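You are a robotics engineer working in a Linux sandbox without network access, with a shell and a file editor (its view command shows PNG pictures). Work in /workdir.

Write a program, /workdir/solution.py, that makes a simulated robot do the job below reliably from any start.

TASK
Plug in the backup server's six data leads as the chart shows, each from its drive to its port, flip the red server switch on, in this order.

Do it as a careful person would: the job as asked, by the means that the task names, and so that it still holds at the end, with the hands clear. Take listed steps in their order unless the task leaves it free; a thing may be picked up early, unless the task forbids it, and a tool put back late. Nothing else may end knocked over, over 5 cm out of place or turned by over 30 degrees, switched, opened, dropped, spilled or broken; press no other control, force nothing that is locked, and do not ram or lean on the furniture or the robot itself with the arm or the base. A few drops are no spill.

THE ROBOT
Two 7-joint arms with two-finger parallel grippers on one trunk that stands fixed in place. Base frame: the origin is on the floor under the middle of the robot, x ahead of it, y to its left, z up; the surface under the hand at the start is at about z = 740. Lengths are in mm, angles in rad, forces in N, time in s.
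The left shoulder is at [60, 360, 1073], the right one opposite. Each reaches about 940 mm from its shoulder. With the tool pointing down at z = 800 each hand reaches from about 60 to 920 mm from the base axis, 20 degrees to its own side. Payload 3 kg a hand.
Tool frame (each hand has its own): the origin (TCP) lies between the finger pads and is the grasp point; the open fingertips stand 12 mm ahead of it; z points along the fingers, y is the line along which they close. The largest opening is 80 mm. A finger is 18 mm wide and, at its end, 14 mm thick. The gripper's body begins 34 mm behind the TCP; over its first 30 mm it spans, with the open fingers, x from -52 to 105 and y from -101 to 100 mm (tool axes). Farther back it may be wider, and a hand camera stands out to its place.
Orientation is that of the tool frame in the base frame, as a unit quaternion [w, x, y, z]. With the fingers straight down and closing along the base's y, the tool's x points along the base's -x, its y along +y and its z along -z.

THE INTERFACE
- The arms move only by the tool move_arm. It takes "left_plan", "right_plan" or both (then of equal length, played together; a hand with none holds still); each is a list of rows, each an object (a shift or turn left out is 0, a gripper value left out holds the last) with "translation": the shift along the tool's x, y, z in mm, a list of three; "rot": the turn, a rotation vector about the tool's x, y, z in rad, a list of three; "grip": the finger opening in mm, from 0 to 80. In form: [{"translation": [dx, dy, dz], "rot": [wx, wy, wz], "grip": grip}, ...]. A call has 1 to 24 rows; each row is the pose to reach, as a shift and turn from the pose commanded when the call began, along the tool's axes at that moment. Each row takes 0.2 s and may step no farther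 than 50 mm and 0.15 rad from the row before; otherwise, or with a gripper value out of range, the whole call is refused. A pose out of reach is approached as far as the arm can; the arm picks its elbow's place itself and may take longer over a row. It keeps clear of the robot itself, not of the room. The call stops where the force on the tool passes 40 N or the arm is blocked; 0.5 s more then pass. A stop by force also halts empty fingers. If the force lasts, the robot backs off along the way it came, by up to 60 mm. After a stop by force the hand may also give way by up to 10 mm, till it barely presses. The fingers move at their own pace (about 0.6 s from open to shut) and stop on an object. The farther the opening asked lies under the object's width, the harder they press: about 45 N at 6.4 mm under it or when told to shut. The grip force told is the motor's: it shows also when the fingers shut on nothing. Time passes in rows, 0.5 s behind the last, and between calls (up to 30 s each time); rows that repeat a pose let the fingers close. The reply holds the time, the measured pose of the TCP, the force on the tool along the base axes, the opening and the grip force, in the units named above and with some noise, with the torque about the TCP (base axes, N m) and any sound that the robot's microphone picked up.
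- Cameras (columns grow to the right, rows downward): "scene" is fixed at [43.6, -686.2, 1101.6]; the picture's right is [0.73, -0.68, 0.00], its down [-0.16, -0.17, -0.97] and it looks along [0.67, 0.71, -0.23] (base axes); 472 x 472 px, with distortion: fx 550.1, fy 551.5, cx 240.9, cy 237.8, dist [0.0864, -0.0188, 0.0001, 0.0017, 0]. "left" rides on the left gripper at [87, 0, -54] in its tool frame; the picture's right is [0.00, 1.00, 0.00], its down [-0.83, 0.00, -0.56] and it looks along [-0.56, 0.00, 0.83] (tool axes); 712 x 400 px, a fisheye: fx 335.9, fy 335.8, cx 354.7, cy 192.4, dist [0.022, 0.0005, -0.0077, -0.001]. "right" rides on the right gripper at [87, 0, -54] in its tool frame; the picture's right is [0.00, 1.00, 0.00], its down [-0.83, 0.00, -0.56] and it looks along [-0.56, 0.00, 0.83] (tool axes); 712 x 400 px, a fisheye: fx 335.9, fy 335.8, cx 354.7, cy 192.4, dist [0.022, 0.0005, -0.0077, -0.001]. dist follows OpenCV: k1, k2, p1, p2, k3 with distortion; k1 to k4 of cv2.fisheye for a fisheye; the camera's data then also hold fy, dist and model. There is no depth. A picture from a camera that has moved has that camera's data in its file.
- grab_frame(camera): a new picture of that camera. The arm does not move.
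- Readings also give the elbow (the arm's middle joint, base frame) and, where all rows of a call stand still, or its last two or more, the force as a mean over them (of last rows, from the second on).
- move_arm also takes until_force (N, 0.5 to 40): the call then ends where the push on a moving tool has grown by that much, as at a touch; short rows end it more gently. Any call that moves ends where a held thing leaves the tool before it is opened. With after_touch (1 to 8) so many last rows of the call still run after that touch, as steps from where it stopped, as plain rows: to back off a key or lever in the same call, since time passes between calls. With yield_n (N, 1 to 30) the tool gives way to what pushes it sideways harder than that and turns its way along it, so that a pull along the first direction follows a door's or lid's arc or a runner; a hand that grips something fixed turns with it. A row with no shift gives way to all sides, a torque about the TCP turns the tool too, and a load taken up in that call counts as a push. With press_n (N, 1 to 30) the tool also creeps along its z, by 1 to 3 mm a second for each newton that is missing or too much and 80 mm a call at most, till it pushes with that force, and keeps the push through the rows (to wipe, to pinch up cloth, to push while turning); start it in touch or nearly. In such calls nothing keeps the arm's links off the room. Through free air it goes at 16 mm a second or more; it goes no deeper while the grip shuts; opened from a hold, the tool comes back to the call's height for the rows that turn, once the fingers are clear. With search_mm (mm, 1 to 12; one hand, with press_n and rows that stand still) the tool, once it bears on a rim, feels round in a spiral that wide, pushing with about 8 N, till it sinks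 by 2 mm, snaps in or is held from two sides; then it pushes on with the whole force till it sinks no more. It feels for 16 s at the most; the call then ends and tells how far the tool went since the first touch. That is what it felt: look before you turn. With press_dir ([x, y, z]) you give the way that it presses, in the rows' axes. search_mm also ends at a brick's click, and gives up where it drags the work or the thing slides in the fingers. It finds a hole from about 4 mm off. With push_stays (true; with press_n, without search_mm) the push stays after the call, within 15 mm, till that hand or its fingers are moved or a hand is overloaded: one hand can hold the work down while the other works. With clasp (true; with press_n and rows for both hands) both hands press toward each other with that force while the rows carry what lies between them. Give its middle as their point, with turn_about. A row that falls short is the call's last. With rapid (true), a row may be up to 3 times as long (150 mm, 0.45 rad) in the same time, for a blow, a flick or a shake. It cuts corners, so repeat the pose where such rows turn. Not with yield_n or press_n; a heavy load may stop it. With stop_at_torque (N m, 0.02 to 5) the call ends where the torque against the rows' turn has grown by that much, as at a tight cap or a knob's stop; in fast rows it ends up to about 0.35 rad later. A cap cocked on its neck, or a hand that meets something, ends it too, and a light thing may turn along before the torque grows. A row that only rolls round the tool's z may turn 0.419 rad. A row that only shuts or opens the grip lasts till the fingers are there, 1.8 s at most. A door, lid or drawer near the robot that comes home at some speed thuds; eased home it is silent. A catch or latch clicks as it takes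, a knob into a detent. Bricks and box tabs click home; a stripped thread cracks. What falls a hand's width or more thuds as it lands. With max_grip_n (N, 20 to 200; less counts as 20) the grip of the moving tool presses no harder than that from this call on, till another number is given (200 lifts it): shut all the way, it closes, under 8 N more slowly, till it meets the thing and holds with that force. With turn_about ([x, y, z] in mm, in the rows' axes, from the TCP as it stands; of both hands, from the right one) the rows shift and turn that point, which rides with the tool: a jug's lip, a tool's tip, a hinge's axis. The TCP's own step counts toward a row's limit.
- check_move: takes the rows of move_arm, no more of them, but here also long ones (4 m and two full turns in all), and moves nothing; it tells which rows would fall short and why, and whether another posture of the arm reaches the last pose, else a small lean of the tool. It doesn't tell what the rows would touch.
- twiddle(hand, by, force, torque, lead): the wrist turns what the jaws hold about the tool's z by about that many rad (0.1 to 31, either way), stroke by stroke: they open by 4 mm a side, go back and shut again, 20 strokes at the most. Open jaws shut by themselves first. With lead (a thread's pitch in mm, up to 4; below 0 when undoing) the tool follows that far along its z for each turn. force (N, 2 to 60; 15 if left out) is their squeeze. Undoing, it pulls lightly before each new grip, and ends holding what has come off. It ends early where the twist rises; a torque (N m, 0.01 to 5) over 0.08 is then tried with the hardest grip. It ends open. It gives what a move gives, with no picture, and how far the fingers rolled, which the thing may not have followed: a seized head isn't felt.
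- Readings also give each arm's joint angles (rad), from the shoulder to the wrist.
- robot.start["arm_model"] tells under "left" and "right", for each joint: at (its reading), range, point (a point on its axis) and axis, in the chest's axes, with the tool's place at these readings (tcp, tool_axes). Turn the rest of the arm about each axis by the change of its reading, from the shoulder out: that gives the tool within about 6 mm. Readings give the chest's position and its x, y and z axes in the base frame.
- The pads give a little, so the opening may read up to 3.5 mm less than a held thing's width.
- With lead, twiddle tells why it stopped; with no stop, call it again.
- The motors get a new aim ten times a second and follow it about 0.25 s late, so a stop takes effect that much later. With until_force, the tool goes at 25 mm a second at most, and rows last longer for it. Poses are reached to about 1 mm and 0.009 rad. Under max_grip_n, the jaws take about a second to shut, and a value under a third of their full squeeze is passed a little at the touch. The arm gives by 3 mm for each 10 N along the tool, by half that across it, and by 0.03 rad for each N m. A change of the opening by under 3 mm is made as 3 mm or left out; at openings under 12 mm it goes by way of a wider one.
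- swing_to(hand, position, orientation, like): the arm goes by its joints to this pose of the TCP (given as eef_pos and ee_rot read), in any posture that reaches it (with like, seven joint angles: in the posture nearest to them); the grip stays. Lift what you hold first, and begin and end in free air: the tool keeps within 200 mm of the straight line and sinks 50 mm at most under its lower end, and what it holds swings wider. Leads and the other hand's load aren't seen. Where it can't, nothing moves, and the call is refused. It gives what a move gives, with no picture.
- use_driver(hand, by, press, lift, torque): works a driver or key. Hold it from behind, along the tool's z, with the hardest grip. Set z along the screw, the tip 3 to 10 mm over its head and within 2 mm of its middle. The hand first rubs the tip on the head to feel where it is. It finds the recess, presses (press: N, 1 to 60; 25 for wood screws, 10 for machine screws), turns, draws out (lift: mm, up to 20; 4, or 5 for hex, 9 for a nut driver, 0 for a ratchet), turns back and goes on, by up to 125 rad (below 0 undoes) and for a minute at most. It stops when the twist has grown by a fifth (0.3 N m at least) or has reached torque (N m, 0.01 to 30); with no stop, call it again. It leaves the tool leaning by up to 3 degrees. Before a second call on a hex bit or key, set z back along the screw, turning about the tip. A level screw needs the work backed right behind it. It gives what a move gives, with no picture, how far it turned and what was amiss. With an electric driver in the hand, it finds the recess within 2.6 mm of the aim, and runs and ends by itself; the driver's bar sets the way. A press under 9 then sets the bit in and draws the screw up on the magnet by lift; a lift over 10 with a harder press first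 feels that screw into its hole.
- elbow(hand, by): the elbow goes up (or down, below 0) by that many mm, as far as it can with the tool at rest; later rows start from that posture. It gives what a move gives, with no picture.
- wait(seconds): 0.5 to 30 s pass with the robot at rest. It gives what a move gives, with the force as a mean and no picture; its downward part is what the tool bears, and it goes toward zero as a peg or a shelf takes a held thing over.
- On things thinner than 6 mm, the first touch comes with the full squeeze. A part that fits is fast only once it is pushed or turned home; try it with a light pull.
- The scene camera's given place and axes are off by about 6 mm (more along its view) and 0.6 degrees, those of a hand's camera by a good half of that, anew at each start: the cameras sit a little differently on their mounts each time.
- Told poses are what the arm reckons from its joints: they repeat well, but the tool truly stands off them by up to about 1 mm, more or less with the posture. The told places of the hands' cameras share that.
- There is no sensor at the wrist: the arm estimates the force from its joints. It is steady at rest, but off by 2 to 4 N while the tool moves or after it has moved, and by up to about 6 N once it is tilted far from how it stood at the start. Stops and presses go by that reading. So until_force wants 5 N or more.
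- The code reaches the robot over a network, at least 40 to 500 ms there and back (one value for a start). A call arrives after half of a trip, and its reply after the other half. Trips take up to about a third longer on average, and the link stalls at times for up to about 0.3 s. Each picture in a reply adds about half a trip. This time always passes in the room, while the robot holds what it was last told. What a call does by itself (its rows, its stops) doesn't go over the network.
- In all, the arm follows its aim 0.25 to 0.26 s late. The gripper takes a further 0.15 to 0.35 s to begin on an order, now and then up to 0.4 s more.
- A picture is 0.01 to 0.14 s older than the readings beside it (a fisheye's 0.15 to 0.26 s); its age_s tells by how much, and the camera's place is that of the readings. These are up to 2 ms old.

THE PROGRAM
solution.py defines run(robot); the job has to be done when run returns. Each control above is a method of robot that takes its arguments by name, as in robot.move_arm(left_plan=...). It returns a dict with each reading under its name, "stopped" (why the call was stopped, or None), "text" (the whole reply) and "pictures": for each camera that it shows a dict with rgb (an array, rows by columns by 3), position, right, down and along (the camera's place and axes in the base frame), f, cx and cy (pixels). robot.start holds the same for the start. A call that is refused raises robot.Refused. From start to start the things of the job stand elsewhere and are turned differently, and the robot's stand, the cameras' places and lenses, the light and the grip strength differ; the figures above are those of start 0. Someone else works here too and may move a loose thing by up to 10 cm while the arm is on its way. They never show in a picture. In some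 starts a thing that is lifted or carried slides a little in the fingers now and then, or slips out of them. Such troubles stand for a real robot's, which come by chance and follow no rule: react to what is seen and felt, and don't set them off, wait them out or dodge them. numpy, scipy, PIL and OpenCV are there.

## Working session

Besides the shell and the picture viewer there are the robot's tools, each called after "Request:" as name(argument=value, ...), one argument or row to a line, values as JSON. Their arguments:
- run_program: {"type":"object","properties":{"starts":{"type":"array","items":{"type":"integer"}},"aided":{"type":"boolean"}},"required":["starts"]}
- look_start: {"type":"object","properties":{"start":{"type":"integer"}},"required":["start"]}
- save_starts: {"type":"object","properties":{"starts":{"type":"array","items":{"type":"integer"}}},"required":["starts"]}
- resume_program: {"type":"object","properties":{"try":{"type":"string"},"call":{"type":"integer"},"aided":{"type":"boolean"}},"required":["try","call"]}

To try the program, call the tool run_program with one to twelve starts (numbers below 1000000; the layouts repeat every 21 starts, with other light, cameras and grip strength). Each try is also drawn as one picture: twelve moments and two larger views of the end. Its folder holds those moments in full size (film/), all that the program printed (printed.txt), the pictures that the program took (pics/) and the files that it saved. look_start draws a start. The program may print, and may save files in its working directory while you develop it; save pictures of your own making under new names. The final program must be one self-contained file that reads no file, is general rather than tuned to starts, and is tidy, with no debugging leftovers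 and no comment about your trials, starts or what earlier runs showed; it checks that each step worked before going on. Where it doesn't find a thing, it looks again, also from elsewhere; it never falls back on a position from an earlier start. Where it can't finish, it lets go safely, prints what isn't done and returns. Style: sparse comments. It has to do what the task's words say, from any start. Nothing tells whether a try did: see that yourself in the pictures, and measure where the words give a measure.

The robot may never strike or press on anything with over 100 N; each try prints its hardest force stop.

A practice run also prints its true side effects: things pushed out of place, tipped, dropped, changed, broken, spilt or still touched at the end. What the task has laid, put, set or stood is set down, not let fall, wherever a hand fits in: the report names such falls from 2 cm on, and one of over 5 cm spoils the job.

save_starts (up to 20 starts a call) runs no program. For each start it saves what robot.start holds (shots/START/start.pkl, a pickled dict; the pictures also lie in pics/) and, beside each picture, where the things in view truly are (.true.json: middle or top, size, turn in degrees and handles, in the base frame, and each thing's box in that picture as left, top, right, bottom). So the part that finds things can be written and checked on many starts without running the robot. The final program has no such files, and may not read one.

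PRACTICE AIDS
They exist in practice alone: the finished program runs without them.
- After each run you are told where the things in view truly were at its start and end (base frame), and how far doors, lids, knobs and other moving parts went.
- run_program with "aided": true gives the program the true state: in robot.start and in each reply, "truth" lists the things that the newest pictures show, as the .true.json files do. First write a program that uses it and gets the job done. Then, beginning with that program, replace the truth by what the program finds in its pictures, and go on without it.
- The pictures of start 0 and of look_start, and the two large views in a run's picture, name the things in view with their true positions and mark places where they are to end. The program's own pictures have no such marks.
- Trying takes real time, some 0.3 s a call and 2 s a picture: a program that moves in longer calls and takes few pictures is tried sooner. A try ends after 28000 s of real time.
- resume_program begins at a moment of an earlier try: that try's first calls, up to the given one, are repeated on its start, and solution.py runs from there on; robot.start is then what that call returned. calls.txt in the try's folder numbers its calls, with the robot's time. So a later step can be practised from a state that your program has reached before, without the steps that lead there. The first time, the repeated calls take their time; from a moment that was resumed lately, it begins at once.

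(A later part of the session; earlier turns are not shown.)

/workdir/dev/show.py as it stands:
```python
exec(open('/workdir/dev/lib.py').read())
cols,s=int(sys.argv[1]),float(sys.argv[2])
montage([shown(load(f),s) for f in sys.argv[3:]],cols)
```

```bash
cd /workdir; r=runs/052_start71; ls $r | head -40 | tr '\n' ' '; python3 dev/show.py 2 1 $r/003* $r/008* $r/009* $r/014* $r/063* $r/069* $r/068* $r/02[0]*
```

```text
001l_survey.pk 002r_survey.pk 003l_survey.pk 004r_survey.pk 005l_survey.pk 006l_survey.pk 007l_survey.pk 008l_survey.pk 009l_survey.pk 010r_survey.pk 011r_survey.pk 012r_survey.pk 013r_survey.pk 014r_survey.pk 015l_survey.pk 016l_bsearch.pk 017r_bsearch.pk 018r_bhome_in.pk 019l_bhanging.pk 020l_bhanging.pk 021l_bhanging.pk 022l_bhanging.pk 023l_bhanging.pk 024l_bhanging.pk 025l_bhanging.pk 026l_bhanging.pk 027l_bhanging.pk 028l_bhanging.pk 029l_bhanging.pk 030l_bhanging.pk 031l_bhanging.pk 032l_bhanging.pk 033l_bhanging.pk 034l_bhanging.pk 035l_bhanging.pk 036l_bhanging.pk 037l_bhanging.pk 038l_bhanging.pk 039l_bhanging.pk 040l_bhanging.pk 
```

View /workdir/v/a.png

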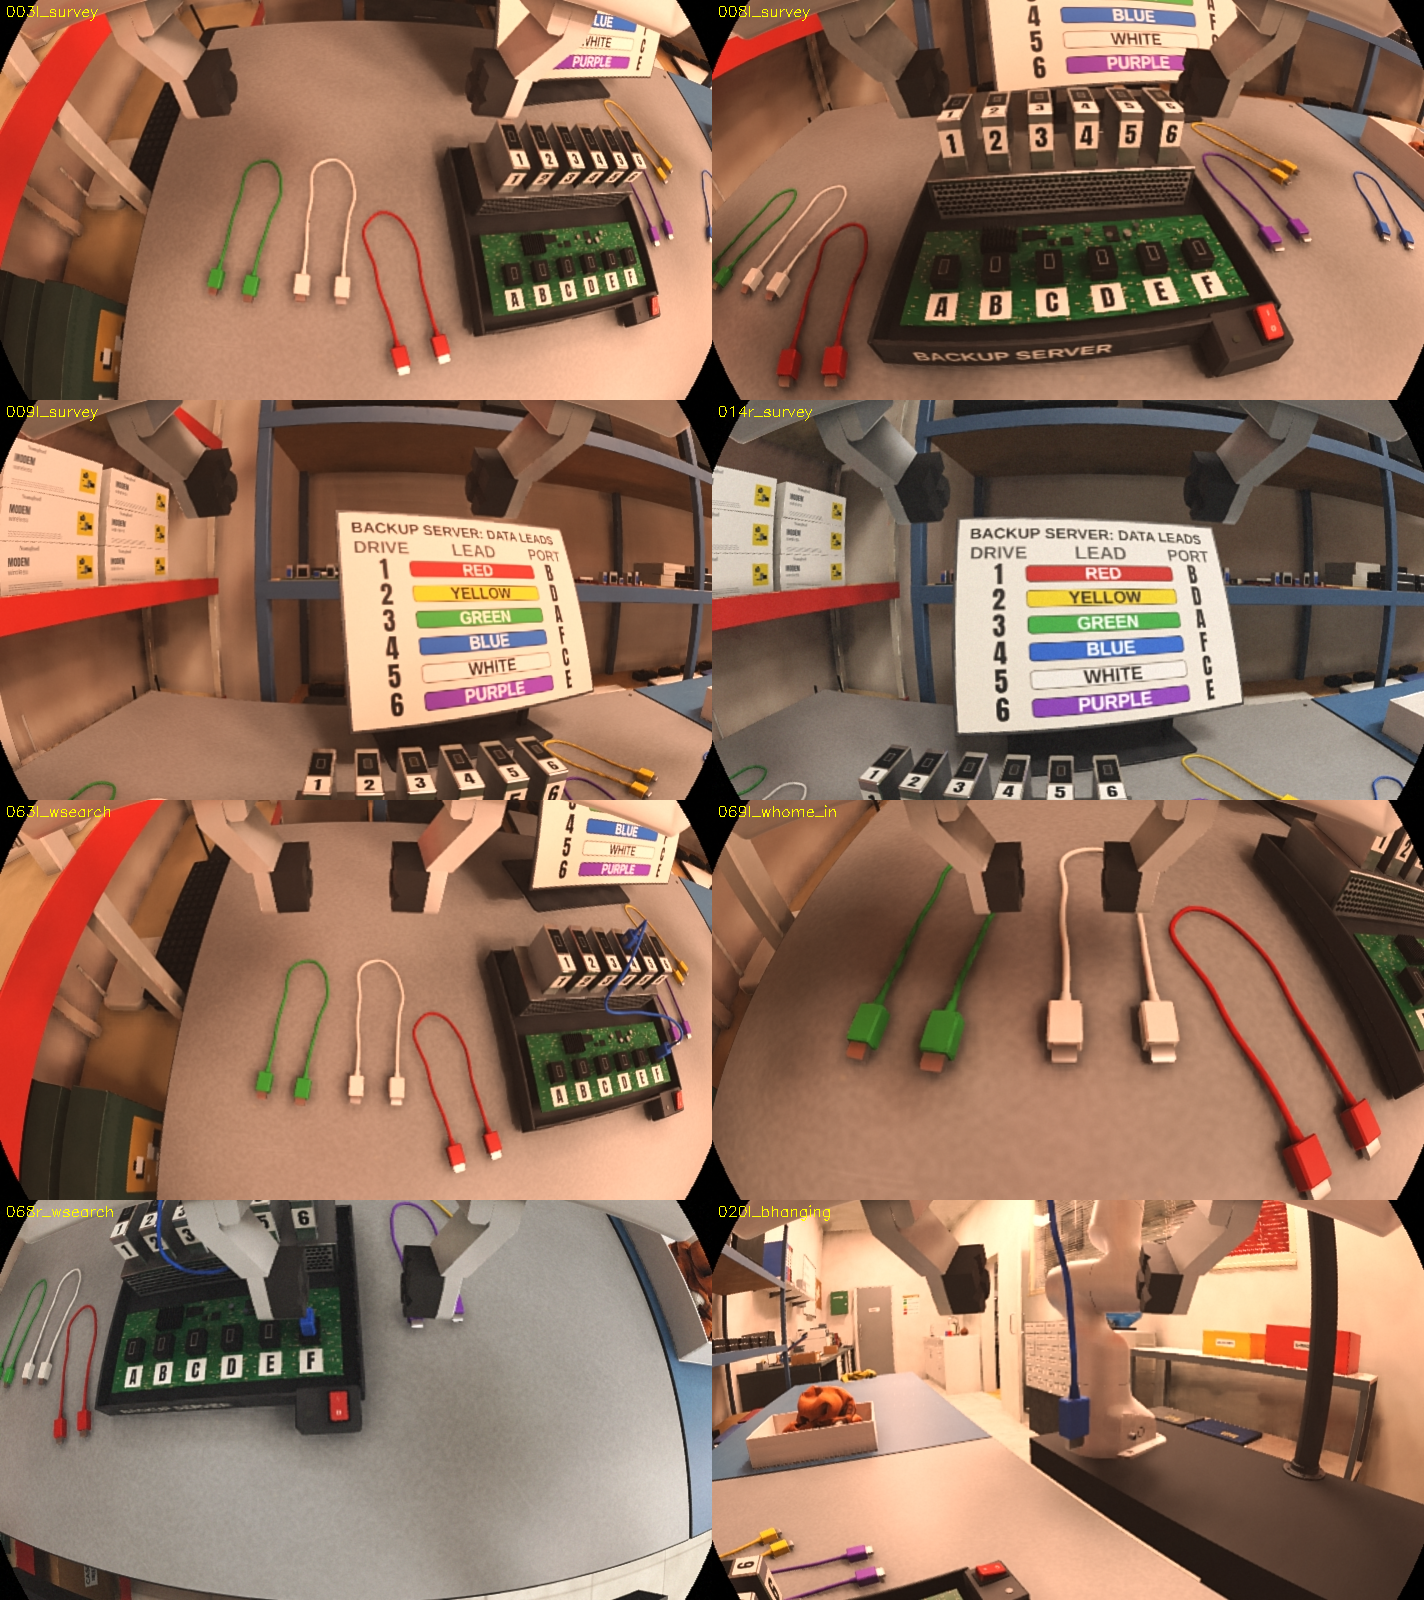

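```bash
cd /workdir; wc -l src/*.py; cat src/a_core.py; cat dev/rec.py; cat dev/lib.py
```

```text
  333 src/a_core.py
  231 src/b_server.py
  200 src/c_plug.py
   71 src/d_room.py
  148 src/e_room.py
  584 src/f_lead.py
   36 src/z_main.py
 1603 total
"""Plug the backup server's data leads in as its chart shows, then switch it on."""
from contextlib import contextmanager, suppress
from itertools import product

import cv2
import numpy as np
from scipy.ndimage import map_coordinates
from scipy.optimize import linear_sum_assignment
from scipy.spatial.transform import Rotation

cv2.setNumThreads(1)

X, Y, Z = np.eye(3)
DEG = np.pi / 180
HANDS = ("left", "right")
OUT = {"left": 1, "right": -1}
OTHER = {"left": "right", "right": "left"}
TABLE = 740.0
HUES = {"red": 0, "yellow": 48, "green": 128, "blue": 218, "purple": 276}


class Setback(Exception):
    """A step did not work, and the state has to be looked at anew."""


def unit(v):
    v = np.asarray(v, float)
    return v / (np.linalg.norm(v, axis=-1, keepdims=True) + 1e-12)


def turn(v):
    return Rotation.from_rotvec(v).as_matrix()


def rotvec(R):
    return Rotation.from_matrix(R).as_rotvec()


def wrap(angle, period=2 * np.pi):
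    return (angle + period / 2) % period - period / 2


def lattice(*axes):
    return np.stack(np.meshgrid(*axes), -1).reshape(-1, len(axes))


def attitude(heading, lean=0.0):
    """Fingers down, leaning toward the camera's side, which at heading 0 faces the robot."""
    return turn(Z * heading) @ turn(-Y * lean) @ np.diag([-1.0, 1.0, -1.0])


def outward(hand, degrees=90):
    """The heading that turns a hand's camera so far toward its own side."""
    return -OUT[hand] * degrees * DEG


def heading_of(R):
    return np.arctan2(-R[0, 1], R[1, 1])


def spread_of(hand, R):
    """How far a hand's camera is turned toward its own side, in degrees, along the wrist's range."""
    return wrap(-OUT[hand] * heading_of(R) / DEG - 80, 360) + 80


def bearing(hand, wrist):
    """How far an arm is turned inward at its shoulder."""
    return np.arctan2(360 - OUT[hand] * wrist[1], wrist[0] - 60)


def blend(hand, a, b, s):
    """A pose part of the way from a to b that keeps within the wrist's range."""
    ha, hb = (outward(hand, spread_of(hand, R)) for R in (a[1], b[1]))
    Ra, Rb = turn(-Z * ha) @ a[1], turn(-Z * hb) @ b[1]
    R = turn(Z * (ha + s * (hb - ha))) @ Ra @ turn(s * rotvec(Ra.T @ Rb))
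    return a[0] + s * (b[0] - a[0]), R


def sample(image, uv):
    """Values at pixel places of any shape; zero outside the picture."""
    at = [uv[..., 1], uv[..., 0]]
    if image.ndim == 2:
        return map_coordinates(image, at, order=1)
    return np.stack([map_coordinates(image[..., k], at, order=1) for k in range(image.shape[2])], -1)


def hue_map(rgb, colour):
    """How much each pixel looks like a coloured lead, from 0 to 1."""
    hsv = cv2.cvtColor(rgb.astype(np.float32) / 255, cv2.COLOR_RGB2HSV)
    near = np.clip((30 - abs(wrap(hsv[..., 0] - HUES[colour], 360))) / 10, 0, 1)
    return near * np.clip((hsv[..., 1] - 0.25) / 0.3, 0, 1) * np.clip((hsv[..., 2] - 0.05) / 0.05, 0, 1)


class Frame:
    """A place and axes."""

    def __init__(self, origin, R):
        self.origin, self.R = np.asarray(origin, float), R

    def __call__(self, *points):
        return np.asarray(points if len(points) > 1 else points[0], float) @ self.R.T + self.origin

    def local(self, points):
        return (points - self.origin) @ self.R

    def carry(self, inner):
        """A frame that is given in this one's axes."""
        return Frame(self(inner.origin), self.R @ inner.R)

    def inner(self, outer):
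        return Frame(self.local(outer.origin), self.R.T @ outer.R)

    def nudged(self, shift, spin):
        return Frame(self.origin + shift, turn(spin) @ self.R)

    @property
    def yaw(self):
        return heading_of(self.R)


class View:
    """A picture with its camera."""

    def __init__(self, picture, hand=None):
        self.rgb = np.asarray(picture["rgb"])
        self.hand = hand
        u, _, vt = np.linalg.svd(np.array([picture[k] for k in ("right", "down", "along")], float).T)
        self.told = np.array(picture["position"], float), u @ vt
        self.pos, self.R = self.told
        self.f = np.array([picture["f"], picture.get("fy", picture["f"])])
        self.c = np.array([picture["cx"], picture["cy"]])
        self.k = np.array(picture.get("dist", np.zeros(5)), float)
        self.fisheye = picture.get("model") == "fisheye"

    def correct(self, error):
        pos, R = self.told
        self.pos, self.R = pos + R @ error[:3], R @ turn(error[3:])
        return self

    def pixel(self, q):
        k = self.k
        if self.fisheye:
            r = np.hypot(q[..., 0], q[..., 1]) + 1e-9
            t = np.minimum(np.arctan2(r, q[..., 2]), 1.4)
            s = t * t
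            gain = t * (1 + s * (k[0] + s * (k[1] + s * (k[2] + s * k[3])))) / r
            return q[..., :2] * gain[..., None] * self.f + self.c
        m = q[..., :2] / np.maximum(q[..., 2:], 1.0)
        s = np.minimum((m * m).sum(-1, keepdims=True), 1.0)
        return m * (1 + s * (k[0] + s * k[1])) * self.f + self.c

    def project(self, points):
        return self.pixel((np.asarray(points, float) - self.pos) @ self.R)

    def pixels(self):
        return np.stack(np.meshgrid(*map(np.arange, self.rgb.shape[1::-1])), -1)

    def rays(self, uv):
        """The directions in which a fisheye's pixels look."""
        m, k = (uv - self.c) / self.f, self.k
        t = d = np.linalg.norm(m, axis=-1, keepdims=True) + 1e-9
        for _ in range(4):
            s = t * t
            t = d / (1 + s * (k[0] + s * (k[1] + s * (k[2] + s * k[3]))))
        return np.concatenate([m * np.sin(t) / d, np.cos(t)], -1) @ self.R.T

    def slope(self, points):
        """Pixels moved per mm along the base axes, for each point: n x 3 x 2."""
        return (self.project(points[:, None] + 0.1 * np.eye(3)) - self.project(points)[:, None]) / 0.1

    def inside(self, uv, margin=4):
        h, w = self.rgb.shape[:2]
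        return (uv > margin).all(-1) & (uv < [w - 1 - margin, h - 1 - margin]).all(-1)

    def flat(self, corner, across, down, size, image=None):
        """The picture as it would lie on a plane."""
        cols, rows = np.meshgrid(np.arange(size[0]), np.arange(size[1]))
        uv = self.project(corner + cols[..., None] * across + rows[..., None] * down).astype(np.float32)
        return cv2.remap(self.rgb if image is None else image, uv[..., 0], uv[..., 1], cv2.INTER_LINEAR)


class Arms:
    """Moves, readings and pictures of both hands."""

    def __init__(self, robot):
        self.robot = robot
        self.read = robot.start
        self.aim = {h: self.pose(h) for h in HANDS}
        self.error = {h: np.zeros(6) for h in HANDS}
        self.gripped = {}
        self.sounds = []
        self.mount = {}
        for h in HANDS:
            view = View(robot.start["pictures"][h])
            p, R = self.pose(h)
            self.mount[h] = R.T @ (view.pos - p), R.T @ view.R

    def pose(self, hand):
        w, x, y, z = self.read[hand + "_ee_rot"]
        return np.array(self.read[hand + "_eef_pos"], float), Rotation.from_quat([x, y, z, w]).as_matrix()

    def width(self, hand):
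        return self.read[hand + "_grip_width"]

    def call(self, name, **arguments):
        try:
            self.read = getattr(self.robot, name)(**arguments)
        except self.robot.Refused as why:
            raise Setback(f"{name} was refused: {why}")
        self.sounds += [line for line in self.read["text"].split("\n") if line.startswith("heard")]
        return not self.read["stopped"] and "short by" not in self.read["text"]

    def settle(self, *hands):
        """Take the measured poses as the commanded ones, as the robot does after a stop."""
        for h in hands:
            self.aim[h] = self.pose(h)

    def heard(self, sound, since):
        return any(sound in line for line in self.sounds[since:])

    def check_hold(self):
        slipped = [h for h, width in self.gripped.items() if self.width(h) < min(width - 3, 8) or self.width(h) < 1]
        self.gripped = {h: self.width(h) for h in self.gripped if self.width(h) >= 1}
        if slipped:
            raise Setback(f"the plug slipped out of the {slipped[0]} hand")

    def force(self, hand):
        return np.array(self.read[hand + "_wrist_force"], float)

    def outstretched(self, hand):
        """Whether an elbow is so straight that only a swing bends it again."""
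        return self.read[hand + "_joint angles"][3] < 0.55

    def reaches(self, hand, *poses):
        way = [blend(hand, self.aim[hand], poses[0], s) for s in (1 / 3, 2 / 3)] + list(poses)
        return "short" not in self.robot.check_move(**{hand + "_plan": self.rows(hand, way)})["text"]

    def rows(self, hand, poses):
        p0, R0 = self.aim[hand]
        return [{"translation": (R0.T @ (p - p0)).tolist(), "rot": rotvec(R0.T @ R).tolist()} for p, R in poses]

    def travel(self, paths, step=45.0, grip=None, rest=0, must=True, **options):
        """Take the hands through their lists of poses together; tells whether they arrived."""
        poses = {h: [] for h in paths}
        last = {h: self.aim[h] for h in paths}
        for goals in zip(*paths.values()):
            legs = [(h, last[h], goal) for h, goal in zip(paths, goals)]
            length = max(np.linalg.norm(b[0] - a[0]) for _, a, b in legs)
            angle = max(np.linalg.norm(rotvec(blend(*leg, s)[1].T @ blend(*leg, s + 0.01)[1]))
                        for leg in legs for s in (0, 0.5, 0.99)) * 100
            n = int(max(length / step, angle / 0.14)) + 1
            for h, a, b in legs:
                poses[h] += [blend(h, a, b, (i + 1) / n) for i in range(n)]
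                last[h] = b
        total = len(poses[h]) + rest
        size = -(-total // -(-total // 20))
        for first in range(0, total, size):
            part = {h: (poses[h] + [last[h]] * rest)[first:first + size] for h in paths}
            plans = {h + "_plan": self.rows(h, part[h]) for h in paths}
            if grip is not None:
                for plan in plans.values():
                    plan[0]["grip"] = float(grip)
            arrived = self.call("move_arm", **plans, **options)
            self.aim.update({h: part[h][-1] for h in paths})
            if not arrived:
                self.settle(*(HANDS if self.read["stopped"] else paths))
            self.check_hold()
            if not arrived:
                if must:
                    raise Setback(f"a move ended early: {self.read['stopped'] or 'out of reach'}")
                return False
            for h in paths:
                if OUT[h] * self.read[h + "_elbow"][1] > max(440, OUT[h] * self.aim[h][0][1] + 100):
                    self.call("elbow", hand=h, by=200)
        return True

    def move(self, hand, *poses, **options):
        return self.travel({hand: list(poses)}, **options)

    def swing(self, hand, pose, **options):
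        """Go through free air by the joints, to a posture with the elbow upright."""
        p, R = pose
        inward, side = bearing(hand, p - 240 * R[:, 2]), -OUT[hand] * R[1, 2]
        like = [inward, 0, 0, 2.3, side, 1.1, inward - spread_of(hand, R) * DEG - side / 2]
        x, y, z, w = Rotation.from_matrix(R).as_quat()
        try:
            arrived = self.call("swing_to", hand=hand, position=p.tolist(), orientation=[w, x, y, z], like=like)
        except Setback:
            return self.move(hand, pose, must=False, **options)
        self.aim[hand] = pose if arrived else self.pose(hand)
        self.check_hold()
        if self.read["stopped"]:
            raise Setback(f"a swing ended early: {self.read['stopped']}")
        if options or not arrived:
            self.move(hand, pose, must=False, **options)

    def shift(self, hand, by, **options):
        p, R = self.aim[hand]
        return self.move(hand, (p + by, R), **options)

    def open(self, hand, opening):
        self.gripped.pop(hand, None)
        self.move(hand, self.aim[hand], grip=opening, rest=2, must=False)

    def shut(self, hand):
        self.move(hand, self.aim[hand], grip=0, rest=2, must=False)
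        if self.width(hand) >= 1:
            self.gripped[hand] = self.width(hand)
        return self.width(hand)

    def wait(self, seconds):
        self.call("wait", seconds=seconds)
        self.check_hold()

    def look(self, hand):
        picture = self.robot.grab_frame(camera=hand)["pictures"][hand]
        return View(picture, hand).correct(self.error[hand])

    def tool_of(self, view):
        """The frame of the hand that took a picture."""
        offset, axes = self.mount[view.hand]
        R = view.told[1] @ axes.T
        return Frame(view.told[0] - R @ offset, R)

    def facing(self, hand, eye, target):
        """The hand's pose that puts its camera at the eye, looking at the target."""
        along = unit(target - eye)
        right = unit(np.cross(Z, along))
        offset, axes = self.mount[hand]
        R = np.array([right, np.cross(along, right), along]).T @ axes.T
        return eye - R @ offset, R


import pickle as _pk, time as _time, traceback as _tb
np.set_printoptions(precision=1,suppress=True,linewidth=200)
_n=[0]; TAG=['']; TRUTH=[None]; COL=['']; LAST=[None]
CAP=[2400]
_log=open('log.txt','w',buffering=1)
def note(*a): _log.write('   # '+' '.join(map(str,a))+'\n')
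def _look(self,hand):
    r=self.robot.grab_frame(camera=hand); p=dict(r['pictures'][hand]); v=View(p,hand).correct(self.error[hand])
    p['rgb']=cv2.imencode('.png',v.rgb)[1]; _n[0]+=1; TRUTH[0]=v.truth=r.get('truth'); v.name=f'{_n[0]:03d}{hand[0]}_{COL[0][:1]}{TAG[0]}'
    L=LAST[0]; held={h:(f.origin,f.R) for h,f in L.held.items()} if L else {}
    _pk.dump(dict(pic=p,hand=hand,error=self.error[hand],truth=v.truth,poses={h:self.pose(h) for h in HANDS},widths={h:self.width(h) for h in HANDS},time=self.read['time'],colour=COL[0],held=held,spot=L.spot if L else None,wide={h:e.wide for h,e in L.ends.items()} if L else None),open(v.name+'.pk','wb'))
    return v
Arms.look=_look
def things(name): return [t for t in TRUTH[0] or [] if t['name']==name]
def versus(plug):
    ts=things(COL[0]+' plug')
    if not ts: return 'no truth'
    c=plug(0.5*Z); t=min(ts,key=lambda t:np.linalg.norm(t['centre']-c)); w=plug.R[:,0]
    return f"d{(c-t['centre']).round(1)} yaw{wrap(np.arctan2(w[1],w[0])-t['yaw']*DEG,np.pi)/DEG:.0f} tilt{np.arccos(np.clip(-plug.R[2,2],-1,1))/DEG:.0f}/{t['tilt']}"
_call=Arms.call; _calls=[0]
def _logged(self,name,**a):
    if self.read['time']>CAP[0]: raise KeyError('dev cap')
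    try: return _call(self,name,**a)
    finally:
        r=self.read; hs=[h for h in HANDS if h+'_plan' in a or a.get('hand')==h]
        extra=[l for l in r['text'].split('\n') if not l.startswith(('left_','right_','chest','time','left joints','right joints'))]
        for h in hs or ['']:
            if h:
                p,R=self.pose(h)
                _log.write(f"{r['time']:6.1f} {COL[0][:1]}{TAG[0]} {name[:4]} {h[0]} p{p.round().astype(int)} hd{heading_of(R)/DEG:.0f} ln{np.arccos(np.clip(-R[2,2],-1,1))/DEG:.0f} w{self.width(h)} F{np.round(r[h+'_wrist_force']).astype(int)} el{np.round(r[h+'_elbow']).astype(int)} q{np.round(r[h+'_joint angles'],1)} {' | '.join(extra)}\n")
            else: _log.write(f"{r['time']:6.1f} {TAG[0]} {name} {' | '.join(extra)}\n")
Arms.call=_logged
def _tagged(cls,name):
    f=getattr(cls,name)
    def g(self,*a,**k):
        old=TAG[0]; TAG[0]=name
        if cls is Lead: COL[0]=self.colour; LAST[0]=self
        if name=='leave' and a[0]==self.driver and not self.drive.wide:
            self.arms.look(self.porter); cv2.imwrite(f'{_n[0]:03d}_scene.png',self.arms.robot.grab_frame(camera='scene')['pictures']['scene']['rgb'][...,::-1])
        if name=='connect': note('LEAD',self.colour)
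        try:
            r=f(self,*a,**k)
            if name=='hanging': note('HANG',_n[0],(r[0].origin-self.spot).round(),versus(r[0]),'bend',r[1].round())
            if name=='inspect':
                h=a[0]; off=self.ends[h].grip.inner(self.held[h]); note('HELD',_n[0],h,'off',off.origin.round(1),'lean',round(np.arctan2(self.held[h].R[0,2],self.held[h].R[2,2])/DEG),'w',self.arms.width(h),self.ready(h),versus(self.arms.tool_of(r).carry(self.held[h])))
            if name=='twist_for': note('TWIST',round(r/DEG))
            if name=='between_fingers': note('AROUND',_n[0],'moved',(grip_axes(self.arms.aim[a[0]][1],self.ends[a[0]].grip)@(r.origin-a[1].origin)).round(1),versus(r))
            if name=='press': note('PRESS',a[0],{x:round(y,2) for x,y in k.items()},r,'depth',round(self.depth(a[0]),1))
            if name=='on_table': note('TABLE',_n[0],[(round(float(s),2),p.origin[:2].round().tolist(),versus(p)) for s,p in r[:3]])
            if name=='port_offset': note('PORT',r.round(1))
            if name=='shown': note('SHOWN',self.colour,a[0].socket,r)
            if name=='survey':
                _pk.dump(dict(server=(self.server.origin,self.server.R),chart=(self.chart.origin,self.chart.R),error=self.arms.error,mount=self.arms.mount,rows=r),open('state.pk','wb'))
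            return r
        except Setback as e:
            if not hasattr(e,'seen'): e.seen=1; note('SETBACK',name,e)
            raise
        finally: TAG[0]=old
    setattr(cls,name,g)
for _name in [n for n in 'on_table search home_in pick draw_out hoist hanging twist_for between_fingers catch inspect let_hang to_drive to_port press port_offset insert rise leave withdraw unplug shown set_down connect'.split() if hasattr(Lead,n)]: _tagged(Lead,_name)
for _name in [n for n in 'survey switch_on overview'.split() if hasattr(Room,n)]: _tagged(Room,_name)
_fit=fit_plug
def fit_plug(sights,*a,**k):
    r=_fit(sights,*a,**k)
    if len(sights)==4: note('NEAR',_n[0],r[1].round(2).tolist(),versus(r[0]))
    return r
_hp=hanging_plug
def hanging_plug(*a):
    r=_hp(*a); note('shares',r[1].round(2).tolist(),versus(r[0])); return r
_reach=Arms.reaches
def _reaches(self,hand,*poses):
    r=_reach(self,hand,*poses)
    if not r: note('REACH',r,hand,poses[-1][0].round(),self.robot.check_move(**{hand+'_plan':self.rows(hand,poses)})['text'][:400].replace('\n',' | '))
    _calls[0]+=1
    return r
Arms.reaches=_reaches
_follow=Room.follow
def follow(self,views):
    old=Frame(self.server.origin.copy(),self.server.R.copy()); s,n=refit_server(views,old,5); r=_follow(self,views)
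    note('FOLLOW',_n[0],'n',n,'d',(s(DRIVES[2])-old(DRIVES[2])).round(1),(s(PORTS[2])-old(PORTS[2])).round(1),'yaw',round((s.yaw-old.yaw)/DEG,2),'MOVED %s'%(self.server.origin-old.origin).round(1) if (self.server.origin!=old.origin).any() else ''); return r
Room.follow=follow
def restore(robot,run,shot=None,row=None):
    """dev: rebuild the state of an earlier try"""
    d=_pk.load(open(f'/workdir/runs/{run}/state.pk','rb'))
    arms=Arms.__new__(Arms); arms.robot=robot; arms.read=robot.start; arms.aim={h:arms.pose(h) for h in HANDS}; arms.error=d['error']; arms.mount=d['mount']; arms.sounds=[]
    arms.gripped={h:arms.width(h) for h in HANDS if 1<arms.width(h)<19}
    room=Room.__new__(Room); room.arms=arms; room.server=Frame(*d['server']); room.chart=Frame(*d['chart']); room.rows=d['rows']
    _pk.dump(d,open('state.pk','wb'))
    if shot is None: return room,None
    import glob; s=_pk.load(open(glob.glob(f'/workdir/runs/{run}/{shot:03d}*.pk')[0],'rb'))
    lead=Lead(room,*[r for r in d['rows'] if r[0]==s['colour']][0]); lead.held={h:Frame(*f) for h,f in s['held'].items()}; LAST[0]=lead; COL[0]=lead.colour
    return room,lead
import glob,pickle,time,sys,os
exec(''.join(open(f).read() for f in sorted(glob.glob('/workdir/src/*.py'))))
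np.set_printoptions(precision=2,suppress=True,linewidth=170)
def old(f,h=None): return View(pickle.load(open(f,'rb'))['pic'],h)

def load(f):
    d=pickle.load(open(f,'rb')); p=d['pic']; p['rgb']=cv2.imdecode(p['rgb'],1); v=View(p,d['hand']).correct(d['error']); v.d=d; v.truth=d['truth']; v.name=f; return v
def state(run):
    d=pickle.load(open(run+'/state.pk','rb')); return Frame(*d['server']),Frame(*d['chart']),d
def montage(ims,cols,out='v/a.png'):
    h=max(i.shape[0] for i in ims); w=max(i.shape[1] for i in ims)
    ims=[np.pad(i,((0,h-i.shape[0]),(0,w-i.shape[1]),(0,0))) for i in ims]
    while len(ims)%cols: ims.append(np.zeros_like(ims[0]))
    cv2.imwrite(out,np.vstack([np.hstack(ims[i:i+cols]) for i in range(0,len(ims),cols)])[...,::-1])
def shown(v,s=1):
    im=cv2.resize(np.ascontiguousarray(v.rgb[::-1,::-1]),None,fx=s,fy=s,interpolation=cv2.INTER_AREA); cv2.putText(im,v.name.split('/')[-1][:-3],(5,16),0,0.5,(255,255,0),1); return im
def draw(v,plug,half=60,s=3,img=None,col=(255,0,255)):
    c=v.project(plug.origin); x0,y0=np.clip((c-half).astype(int),0,np.array(v.rgb.shape[1::-1])-2*half)
    src=v.rgb if img is None else np.repeat((img*255).astype(np.uint8)[...,None],3,2)
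    im=cv2.resize(src[y0:y0+2*half,x0:x0+2*half],None,fx=s,fy=s,interpolation=cv2.INTER_CUBIC)
    for p in v.project(plug_outline(v,plug,True)[0]): cv2.circle(im,tuple((((p-[x0,y0])+.5)*s-.5).round().astype(int).tolist()),1,col,-1)
    return np.ascontiguousarray(im[::-1,::-1])
def versus(plug,truth,colour):
    ts=[t for t in truth or [] if t['name']==colour+' plug']
    if not ts: return 'no truth'
    c=plug(0.5*Z); t=min(ts,key=lambda t:np.linalg.norm(t['centre']-c)); w=plug.R[:,0]
    return f"d{(c-t['centre']).round(1)} yaw{wrap(np.arctan2(w[1],w[0])-t['yaw']*DEG,np.pi)/DEG:.0f} tilt{np.arccos(-plug.R[2,2])/DEG:.0f}/{t['tilt']}"
```

```bash
cd /workdir; cat src/b_server.py
```

```text
# The server's own axes: from the middle of the port row back to the drives, to the left, and up.
ROW = 100.0 - 40.0 * np.arange(6)
PORTS = [np.array([0.0, v, 779.7]) for v in ROW]
DRIVES = [np.array([137.9, v, 858.0]) for v in ROW]
ROCKER = np.array([-73.5, -124.8, 783.4])
LAMP = np.array([-83.1, -97.4, 774.0])
WALL = np.array([-43.0, 147.5, 769.0])
PORT_LABELS = [(np.array([-29.0, v, 767.7]), 12.3 * X, 11.3 * Y) for v in ROW]
TOP_LABELS = [(np.array([107.4, v, 856.7]), 13.1 * X, 10.8 * Y) for v in ROW]
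FRONT_LABELS = [(np.array([94.5, v, 834.4]), 13.3 * Z, 10.4 * Y) for v in ROW]
RIMS = [(slot, 6.9 * X, 3.1 * Y) for slot in PORTS + DRIVES]
SERVER_BOXES = [((-60, -150, 740), (178, 150, 770)), ((-98, -146, 740), (-52, -84, 786)),
                ((-14, -112, 740), (14, 112, 781)), ((80, -122, 740), (176, 122, 822)),
                ((93, -111, 740), (165, 111, 858))]
SURVEY_SIGHTS = np.array([((50, 250, 940), (80, 60, 820)), ((0, 60, 1000), (110, 40, 840)),
                          ((-150, 40, 860), (0, 20, 795)), ((-170, 20, 960), (40, 0, 800))])
SURVEY_RANKS = (1, 3, 2, 0)
CHART_LEAN = 22 * DEG
CHART_ROWS = 37.0 * np.arange(5, -1, -1)


def outlines(rectangles, count=4):
    """Points along the rectangles' sides, each with the way inward, the way along and the face's normal."""
    rows = []
    for middle, a, b in rectangles:
        for side, along in ((a, b), (-a, b), (b, a), (-b, a)):
            rows += [(middle + side + s * along, unit(-side), unit(along), unit(np.cross(a, b)))
                     for s in np.linspace(-0.7, 0.7, count)]
    return np.array(rows).transpose(1, 0, 2)


def whiteness(view):
    return cv2.GaussianBlur(np.sqrt(view.rgb.min(2).astype(np.float32)), (0, 0), 0.6)


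def find_edges(view, image, frame, model, reach, ridge=False):
    """Where a model's outlines truly run in the picture: points, pixels and the normals there."""
    points, (inward, along, face) = frame(model[0]), model[1:] @ frame.R.T
    uv = view.project(points)
    tangent = unit(view.project(points + 0.5 * along) - uv)
    normal = tangent[:, ::-1] * [-1, 1]
    normal *= np.sign(((view.project(points + 0.5 * inward) - uv) * normal).sum(1, keepdims=True))
    steps = np.arange(-reach - 1.5, reach + 1.51, 0.25)
    line = uv[:, None] + steps[:, None] * normal[:, None]
    cut = np.mean([sample(image, line + k * tangent[:, None]) for k in (-1, 0, 1)], 0)
    answer = 1.5 * (2 * cut[:, 6:-6] - cut[:, 12:] - cut[:, :-12]) if ridge else cut[:, 10:-2] - cut[:, 2:-10]
    best = answer.argmax(1)
    good = (answer.max(1) > 1.5) & (best > 0) & (best < answer.shape[1] - 1) & view.inside(uv, reach + 3)
    good &= (unit(view.pos - points) * face).sum(1) > 0.3
    return points[good], (uv + steps[6:-6][best][:, None] * normal)[good], normal[good]


def edge_terms(view, frame, points, uv, normal):
    """The edges' misfits, with their slopes for a nudge of the frame and of the camera."""
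    misfit = ((view.project(points) - uv) * normal).sum(1)
    g = np.einsum("nij,nj->ni", view.slope(points), normal)
    by_frame = np.c_[g, np.cross(points - frame.origin, g)]
    by_camera = -np.c_[g @ view.R, np.cross(points - view.pos, g) @ view.R]
    return misfit, by_frame, by_camera


LABEL_EDGES = outlines(PORT_LABELS + TOP_LABELS + FRONT_LABELS)
RIM_EDGES = outlines(RIMS)


def server_terms(view, image, server, reach):
    found = [find_edges(view, image, server, LABEL_EDGES, reach)]
    if reach < 4:
        found.append(find_edges(view, image, server, RIM_EDGES, reach, ridge=True))
    return edge_terms(view, server, *map(np.concatenate, zip(*found)))


def spot_server(views):
    """The server's rough place, by its green board and row of white labels."""
    corner, size, pitch = np.array([1000.0, 560.0, 768.0]), (374, 280), 3.0
    cols, rows = np.meshgrid(np.arange(-60, 61), np.arange(-45, 46))
    best = 0.0, None
    for view in views:
        rgb = view.rgb.astype(np.float32)
        green = np.clip(((rgb[..., 1] - rgb[..., [0, 2]].max(2)) / (rgb[..., 1] + 10) - 0.08) * 8, 0, 1)
        maps = [view.flat(corner, -pitch * Y, -pitch * X, size, m) for m in (green, whiteness(view) / 16)]
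        for yaw in np.arange(-30, 31, 3) * DEG:
            u, v, _ = np.moveaxis(np.stack([-pitch * rows, -pitch * cols, 0 * rows], -1) @ turn(Z * yaw), -1, 0)
            board = (abs(u - 4) < 50) & (abs(v) < 130)
            ring = (abs(u - 4) < 66) & (abs(v) < 146) & ~board
            strip = (abs(u + 29) < 12) & (abs(v) < 130)
            label = strip & (abs(wrap(v - 20, 40)) < 11)
            board &= ~label
            scores = [cv2.filter2D(m, -1, (a / a.sum() - b / b.sum()).astype(np.float32))
                      for m, a, b in ((maps[0], board, ring | label), (maps[1], label, strip & ~label))]
            score = np.minimum(scores[0], 0.5) * np.maximum(scores[1], 0) * (scores[0] > 0)
            row, col = np.unravel_index(score.argmax(), score.shape)
            if score[row, col] > best[0]:
                best = score[row, col], Frame((corner - pitch * (row * X + col * Y)) * [1, 1, 0], turn(Z * yaw))
    return best[1] if best[0] > 0.03 else None


def align_server(views, server, span=15):
    """Shift and turn the server's frame till its labels lie on those in the pictures."""
    points, inward = LABEL_EDGES[:2]
    grid = np.arange(-span, span + 1, 2.5)
    shifts = np.array([[a, b, 0] for a in grid for b in grid])
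    images = [whiteness(view) for view in views]
    best = -np.inf, server
    for spin in np.arange(-4.5, 5, 1.5) * DEG:
        frame = server.nudged(0, Z * spin)
        score = sum(sign * sample(image, view.project(frame(points + sign * 2.5 * inward)[::2] + shifts[:, None])).sum(1)
                    for view, image in zip(views, images) for sign in (1, -1))
        if score.max() > best[0]:
            best = score.max(), frame.nudged(shifts[score.argmax()], 0 * Z)
    return best[1]


def best_pan(view, image, server):
    """The turn of the camera that lays the labels best on those in the picture."""
    points, inward = LABEL_EDGES[:2, ::2]
    shifts = lattice(*[np.arange(-30, 31, 2)] * 2)
    score = sum(sign * sample(image, view.project(server(points + sign * 2.5 * inward)) + shifts[:, None]) for sign in (1, -1))
    du, dv = shifts[score.sum(1).argmax()] / view.f
    return np.r_[0, 0, 0, dv, -du, 0]


def calibrate(views, server):
    """Fit the server's place and how both cameras sit on their hands; also tells how many edges fit in each view."""
    images = [whiteness(view.correct(np.zeros(6))) for view in views]
    spread = np.r_[30, 30, 1, 1e-4, 1e-4, 0.1, [2.5, 2.5, 4.5, 0.006, 0.006, 0.006] * 2,
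                   [0.5, 0.5, 0.5, 0.002, 0.002, 0.002] * len(views)]
    x = np.concatenate([np.zeros(18)] + [best_pan(view, image, server) for view, image in zip(views, images)])

    # The far views come first, as a camera's error shifts them least.
    for count, reaches in ((1, (12, 9, 7)), (3, (9, 7, 5)), (4, (9, 7, 5, 3.5, 3, 2.5, 2, 2))):
        for reach in reaches:
            frame = server.nudged(x[:3], x[3:6])
            slopes, misfits = [], []
            for i, (view, image) in enumerate(zip(views, images)):
                if SURVEY_RANKS[i % 4] < count:
                    mount, own = 6 + 6 * HANDS.index(view.hand) + np.arange(6), 18 + 6 * i + np.arange(6)
                    misfit, by_frame, by_camera = server_terms(view.correct(x[mount] + x[own]), image, frame, reach)
                    J = np.zeros((len(misfit), len(x)))
                    J[:, :6], J[:, mount], J[:, own] = by_frame, by_camera, by_camera
                    slopes.append(J)
                    misfits.append(misfit)
            x = x + solve(np.vstack(slopes), np.concatenate(misfits), x, spread, reach / 4)
    counts = [(abs(misfit) < 1).sum() for misfit in misfits]
    return counts, server.nudged(x[:3], x[3:6]), {"left": x[6:12], "right": x[12:18]}


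def solve(J, misfit, x, spread, tolerance):
    """The change of x that best removes the misfits, with outliers played down and x kept near zero."""
    J, change = J * spread, np.zeros(len(x))
    for scale in (3 * tolerance, 1.5 * tolerance, tolerance):
        weight = 1 / (1 + ((misfit + J @ change) / scale) ** 2)
        change = -np.linalg.solve(J.T @ (J * weight[:, None]) + np.eye(len(x)), J.T @ (weight * misfit) + x / spread)
    return change * spread


def refit_server(views, server, free=1.5):
    """The server as these pictures show it, and how many of its edges fit."""
    images, x = [whiteness(view) for view in views], np.zeros(6)
    spread = np.array([free, free, 1.0, 1e-6, 1e-6, free / 300])
    for reach in (7, 5, 3, 2.5, 2):
        terms = [server_terms(view, image, server.nudged(x[:3], x[3:]), reach)[:2] for view, image in zip(views, images)]
        misfit, J = map(np.concatenate, zip(*terms))
        x = x + solve(J, misfit, x, spread, reach / 4)
    return server.nudged(x[:3], x[3:]), int((abs(misfit) < 1).sum())


def chart_frame(x, y, yaw):
    """The chart's axes: into the board, to the left and up along it, from the middle of its last row."""
    return Frame([x, y, TABLE + 111], turn(Z * yaw) @ turn(Y * CHART_LEAN))


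BAR_EDGES = outlines([(row * Z, 12.5 * Z, 113.3 * Y) for row in CHART_ROWS], 8) * np.array([1, -1, 1, 1])[:, None, None]


def find_chart(view, server):
    """The chart's frame by its six bars, or None."""
    image = whiteness(view)
    rgb = cv2.GaussianBlur(view.rgb, (0, 0), 1.2).astype(np.float32)
    tint = (rgb.max(2) - rgb.min(2)) / (rgb.max(2) + 20)
    bars = np.array([[0, v, row] for row in CHART_ROWS for v in (-100, -70, 70, 100)])
    gaps = np.array([[0, v, row + up] for row in CHART_ROWS for v, up in ((-85, 18.5), (85, -18.5), (-124, 0), (124, 0))])
    places = server(np.array([[u, v, 0] for u in range(180, 460, 6) for v in range(-360, 361, 8)]))
    best = -np.inf, None
    for yaw in np.arange(-20, 21, 5) * DEG:
        frame = chart_frame(0, 0, yaw)
        on, off = (view.project(frame(p) + places[:, None]) for p in (bars, gaps))
        score = (sample(tint, on) - sample(tint, off) + sample(image, off) / 32).mean(1)
        if score.max() > best[0]:
            best = score.max(), frame.nudged(places[score.argmax()], 0 * Z)
    x, spread = np.zeros(6), np.array([20, 20, 2, 1e-3, 0.01, 0.1])
    for reach in (6, 5, 4, 3, 2, 2):
        chart = best[1].nudged(x[:3], x[3:])
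        misfit, J, _ = edge_terms(view, chart, *find_edges(view, image, chart, BAR_EDGES, reach))
        x = x + solve(J, misfit, x, spread, reach / 4)
    return chart if (abs(misfit) < 1).sum() > 90 else None


def glyph(view, frame, middle, up, left):
    """A printed sign, cut to its ink and scaled to a fixed size."""
    up, left = frame.R @ up, frame.R @ left
    patch = view.flat(frame(middle) + up + left, -left / 32, -up / 32, (65, 65)).astype(np.float32).mean(2)
    dark, paper = np.percentile(patch, [3, 80])
    ink = np.clip((paper - patch) / max(paper - dark, 1), 0, 1)
    _, parts, stats, _ = cv2.connectedComponentsWithStats((ink > 0.5).astype(np.uint8))
    if len(stats) < 2:
        return np.zeros(24 * 16)
    x, y, w, h = stats[1 + stats[1:, 4].argmax(), :4]
    ink = cv2.GaussianBlur(cv2.resize(ink[y:y + h, x:x + w], (16, 24), interpolation=cv2.INTER_AREA), (0, 0), 1)
    return unit((ink - ink.mean()).ravel())


def read_chart(view, chart, label_views, server):
    """The chart's rows as (colour, drive, port), by matching its signs with the labels; None if unclear."""
    columns = []
    for v, labels in ((151.5, FRONT_LABELS), (-151.0, PORT_LABELS)):
        signs = np.array([glyph(view, chart, np.array([0, v, row]), 17.5 * Z, 17.5 * Y) for row in CHART_ROWS])
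        likeness = np.max([signs @ np.array([glyph(seen, server, m, 0.88 * up, 0.8 * left) for m, up, left in labels]).T
                           for seen in label_views], 0)
        columns.append(linear_sum_assignment(-likeness)[1].tolist())
        if likeness[range(6), columns[-1]].min() < 0.5:
            return None
    maps = {colour: hue_map(view.rgb, colour) for colour in HUES}
    colours = []
    for row in CHART_ROWS:
        uv = view.project(chart(np.array([[0, v, row] for v in (-100, -85, -70, 70, 85, 100)])))
        share = {colour: sample(image, uv).mean() for colour, image in maps.items()}
        colours.append(max(share, key=share.get) if max(share.values()) > 0.4 else "white")
    return list(zip(colours, *columns)) if len(set(colours)) == 6 else None
```

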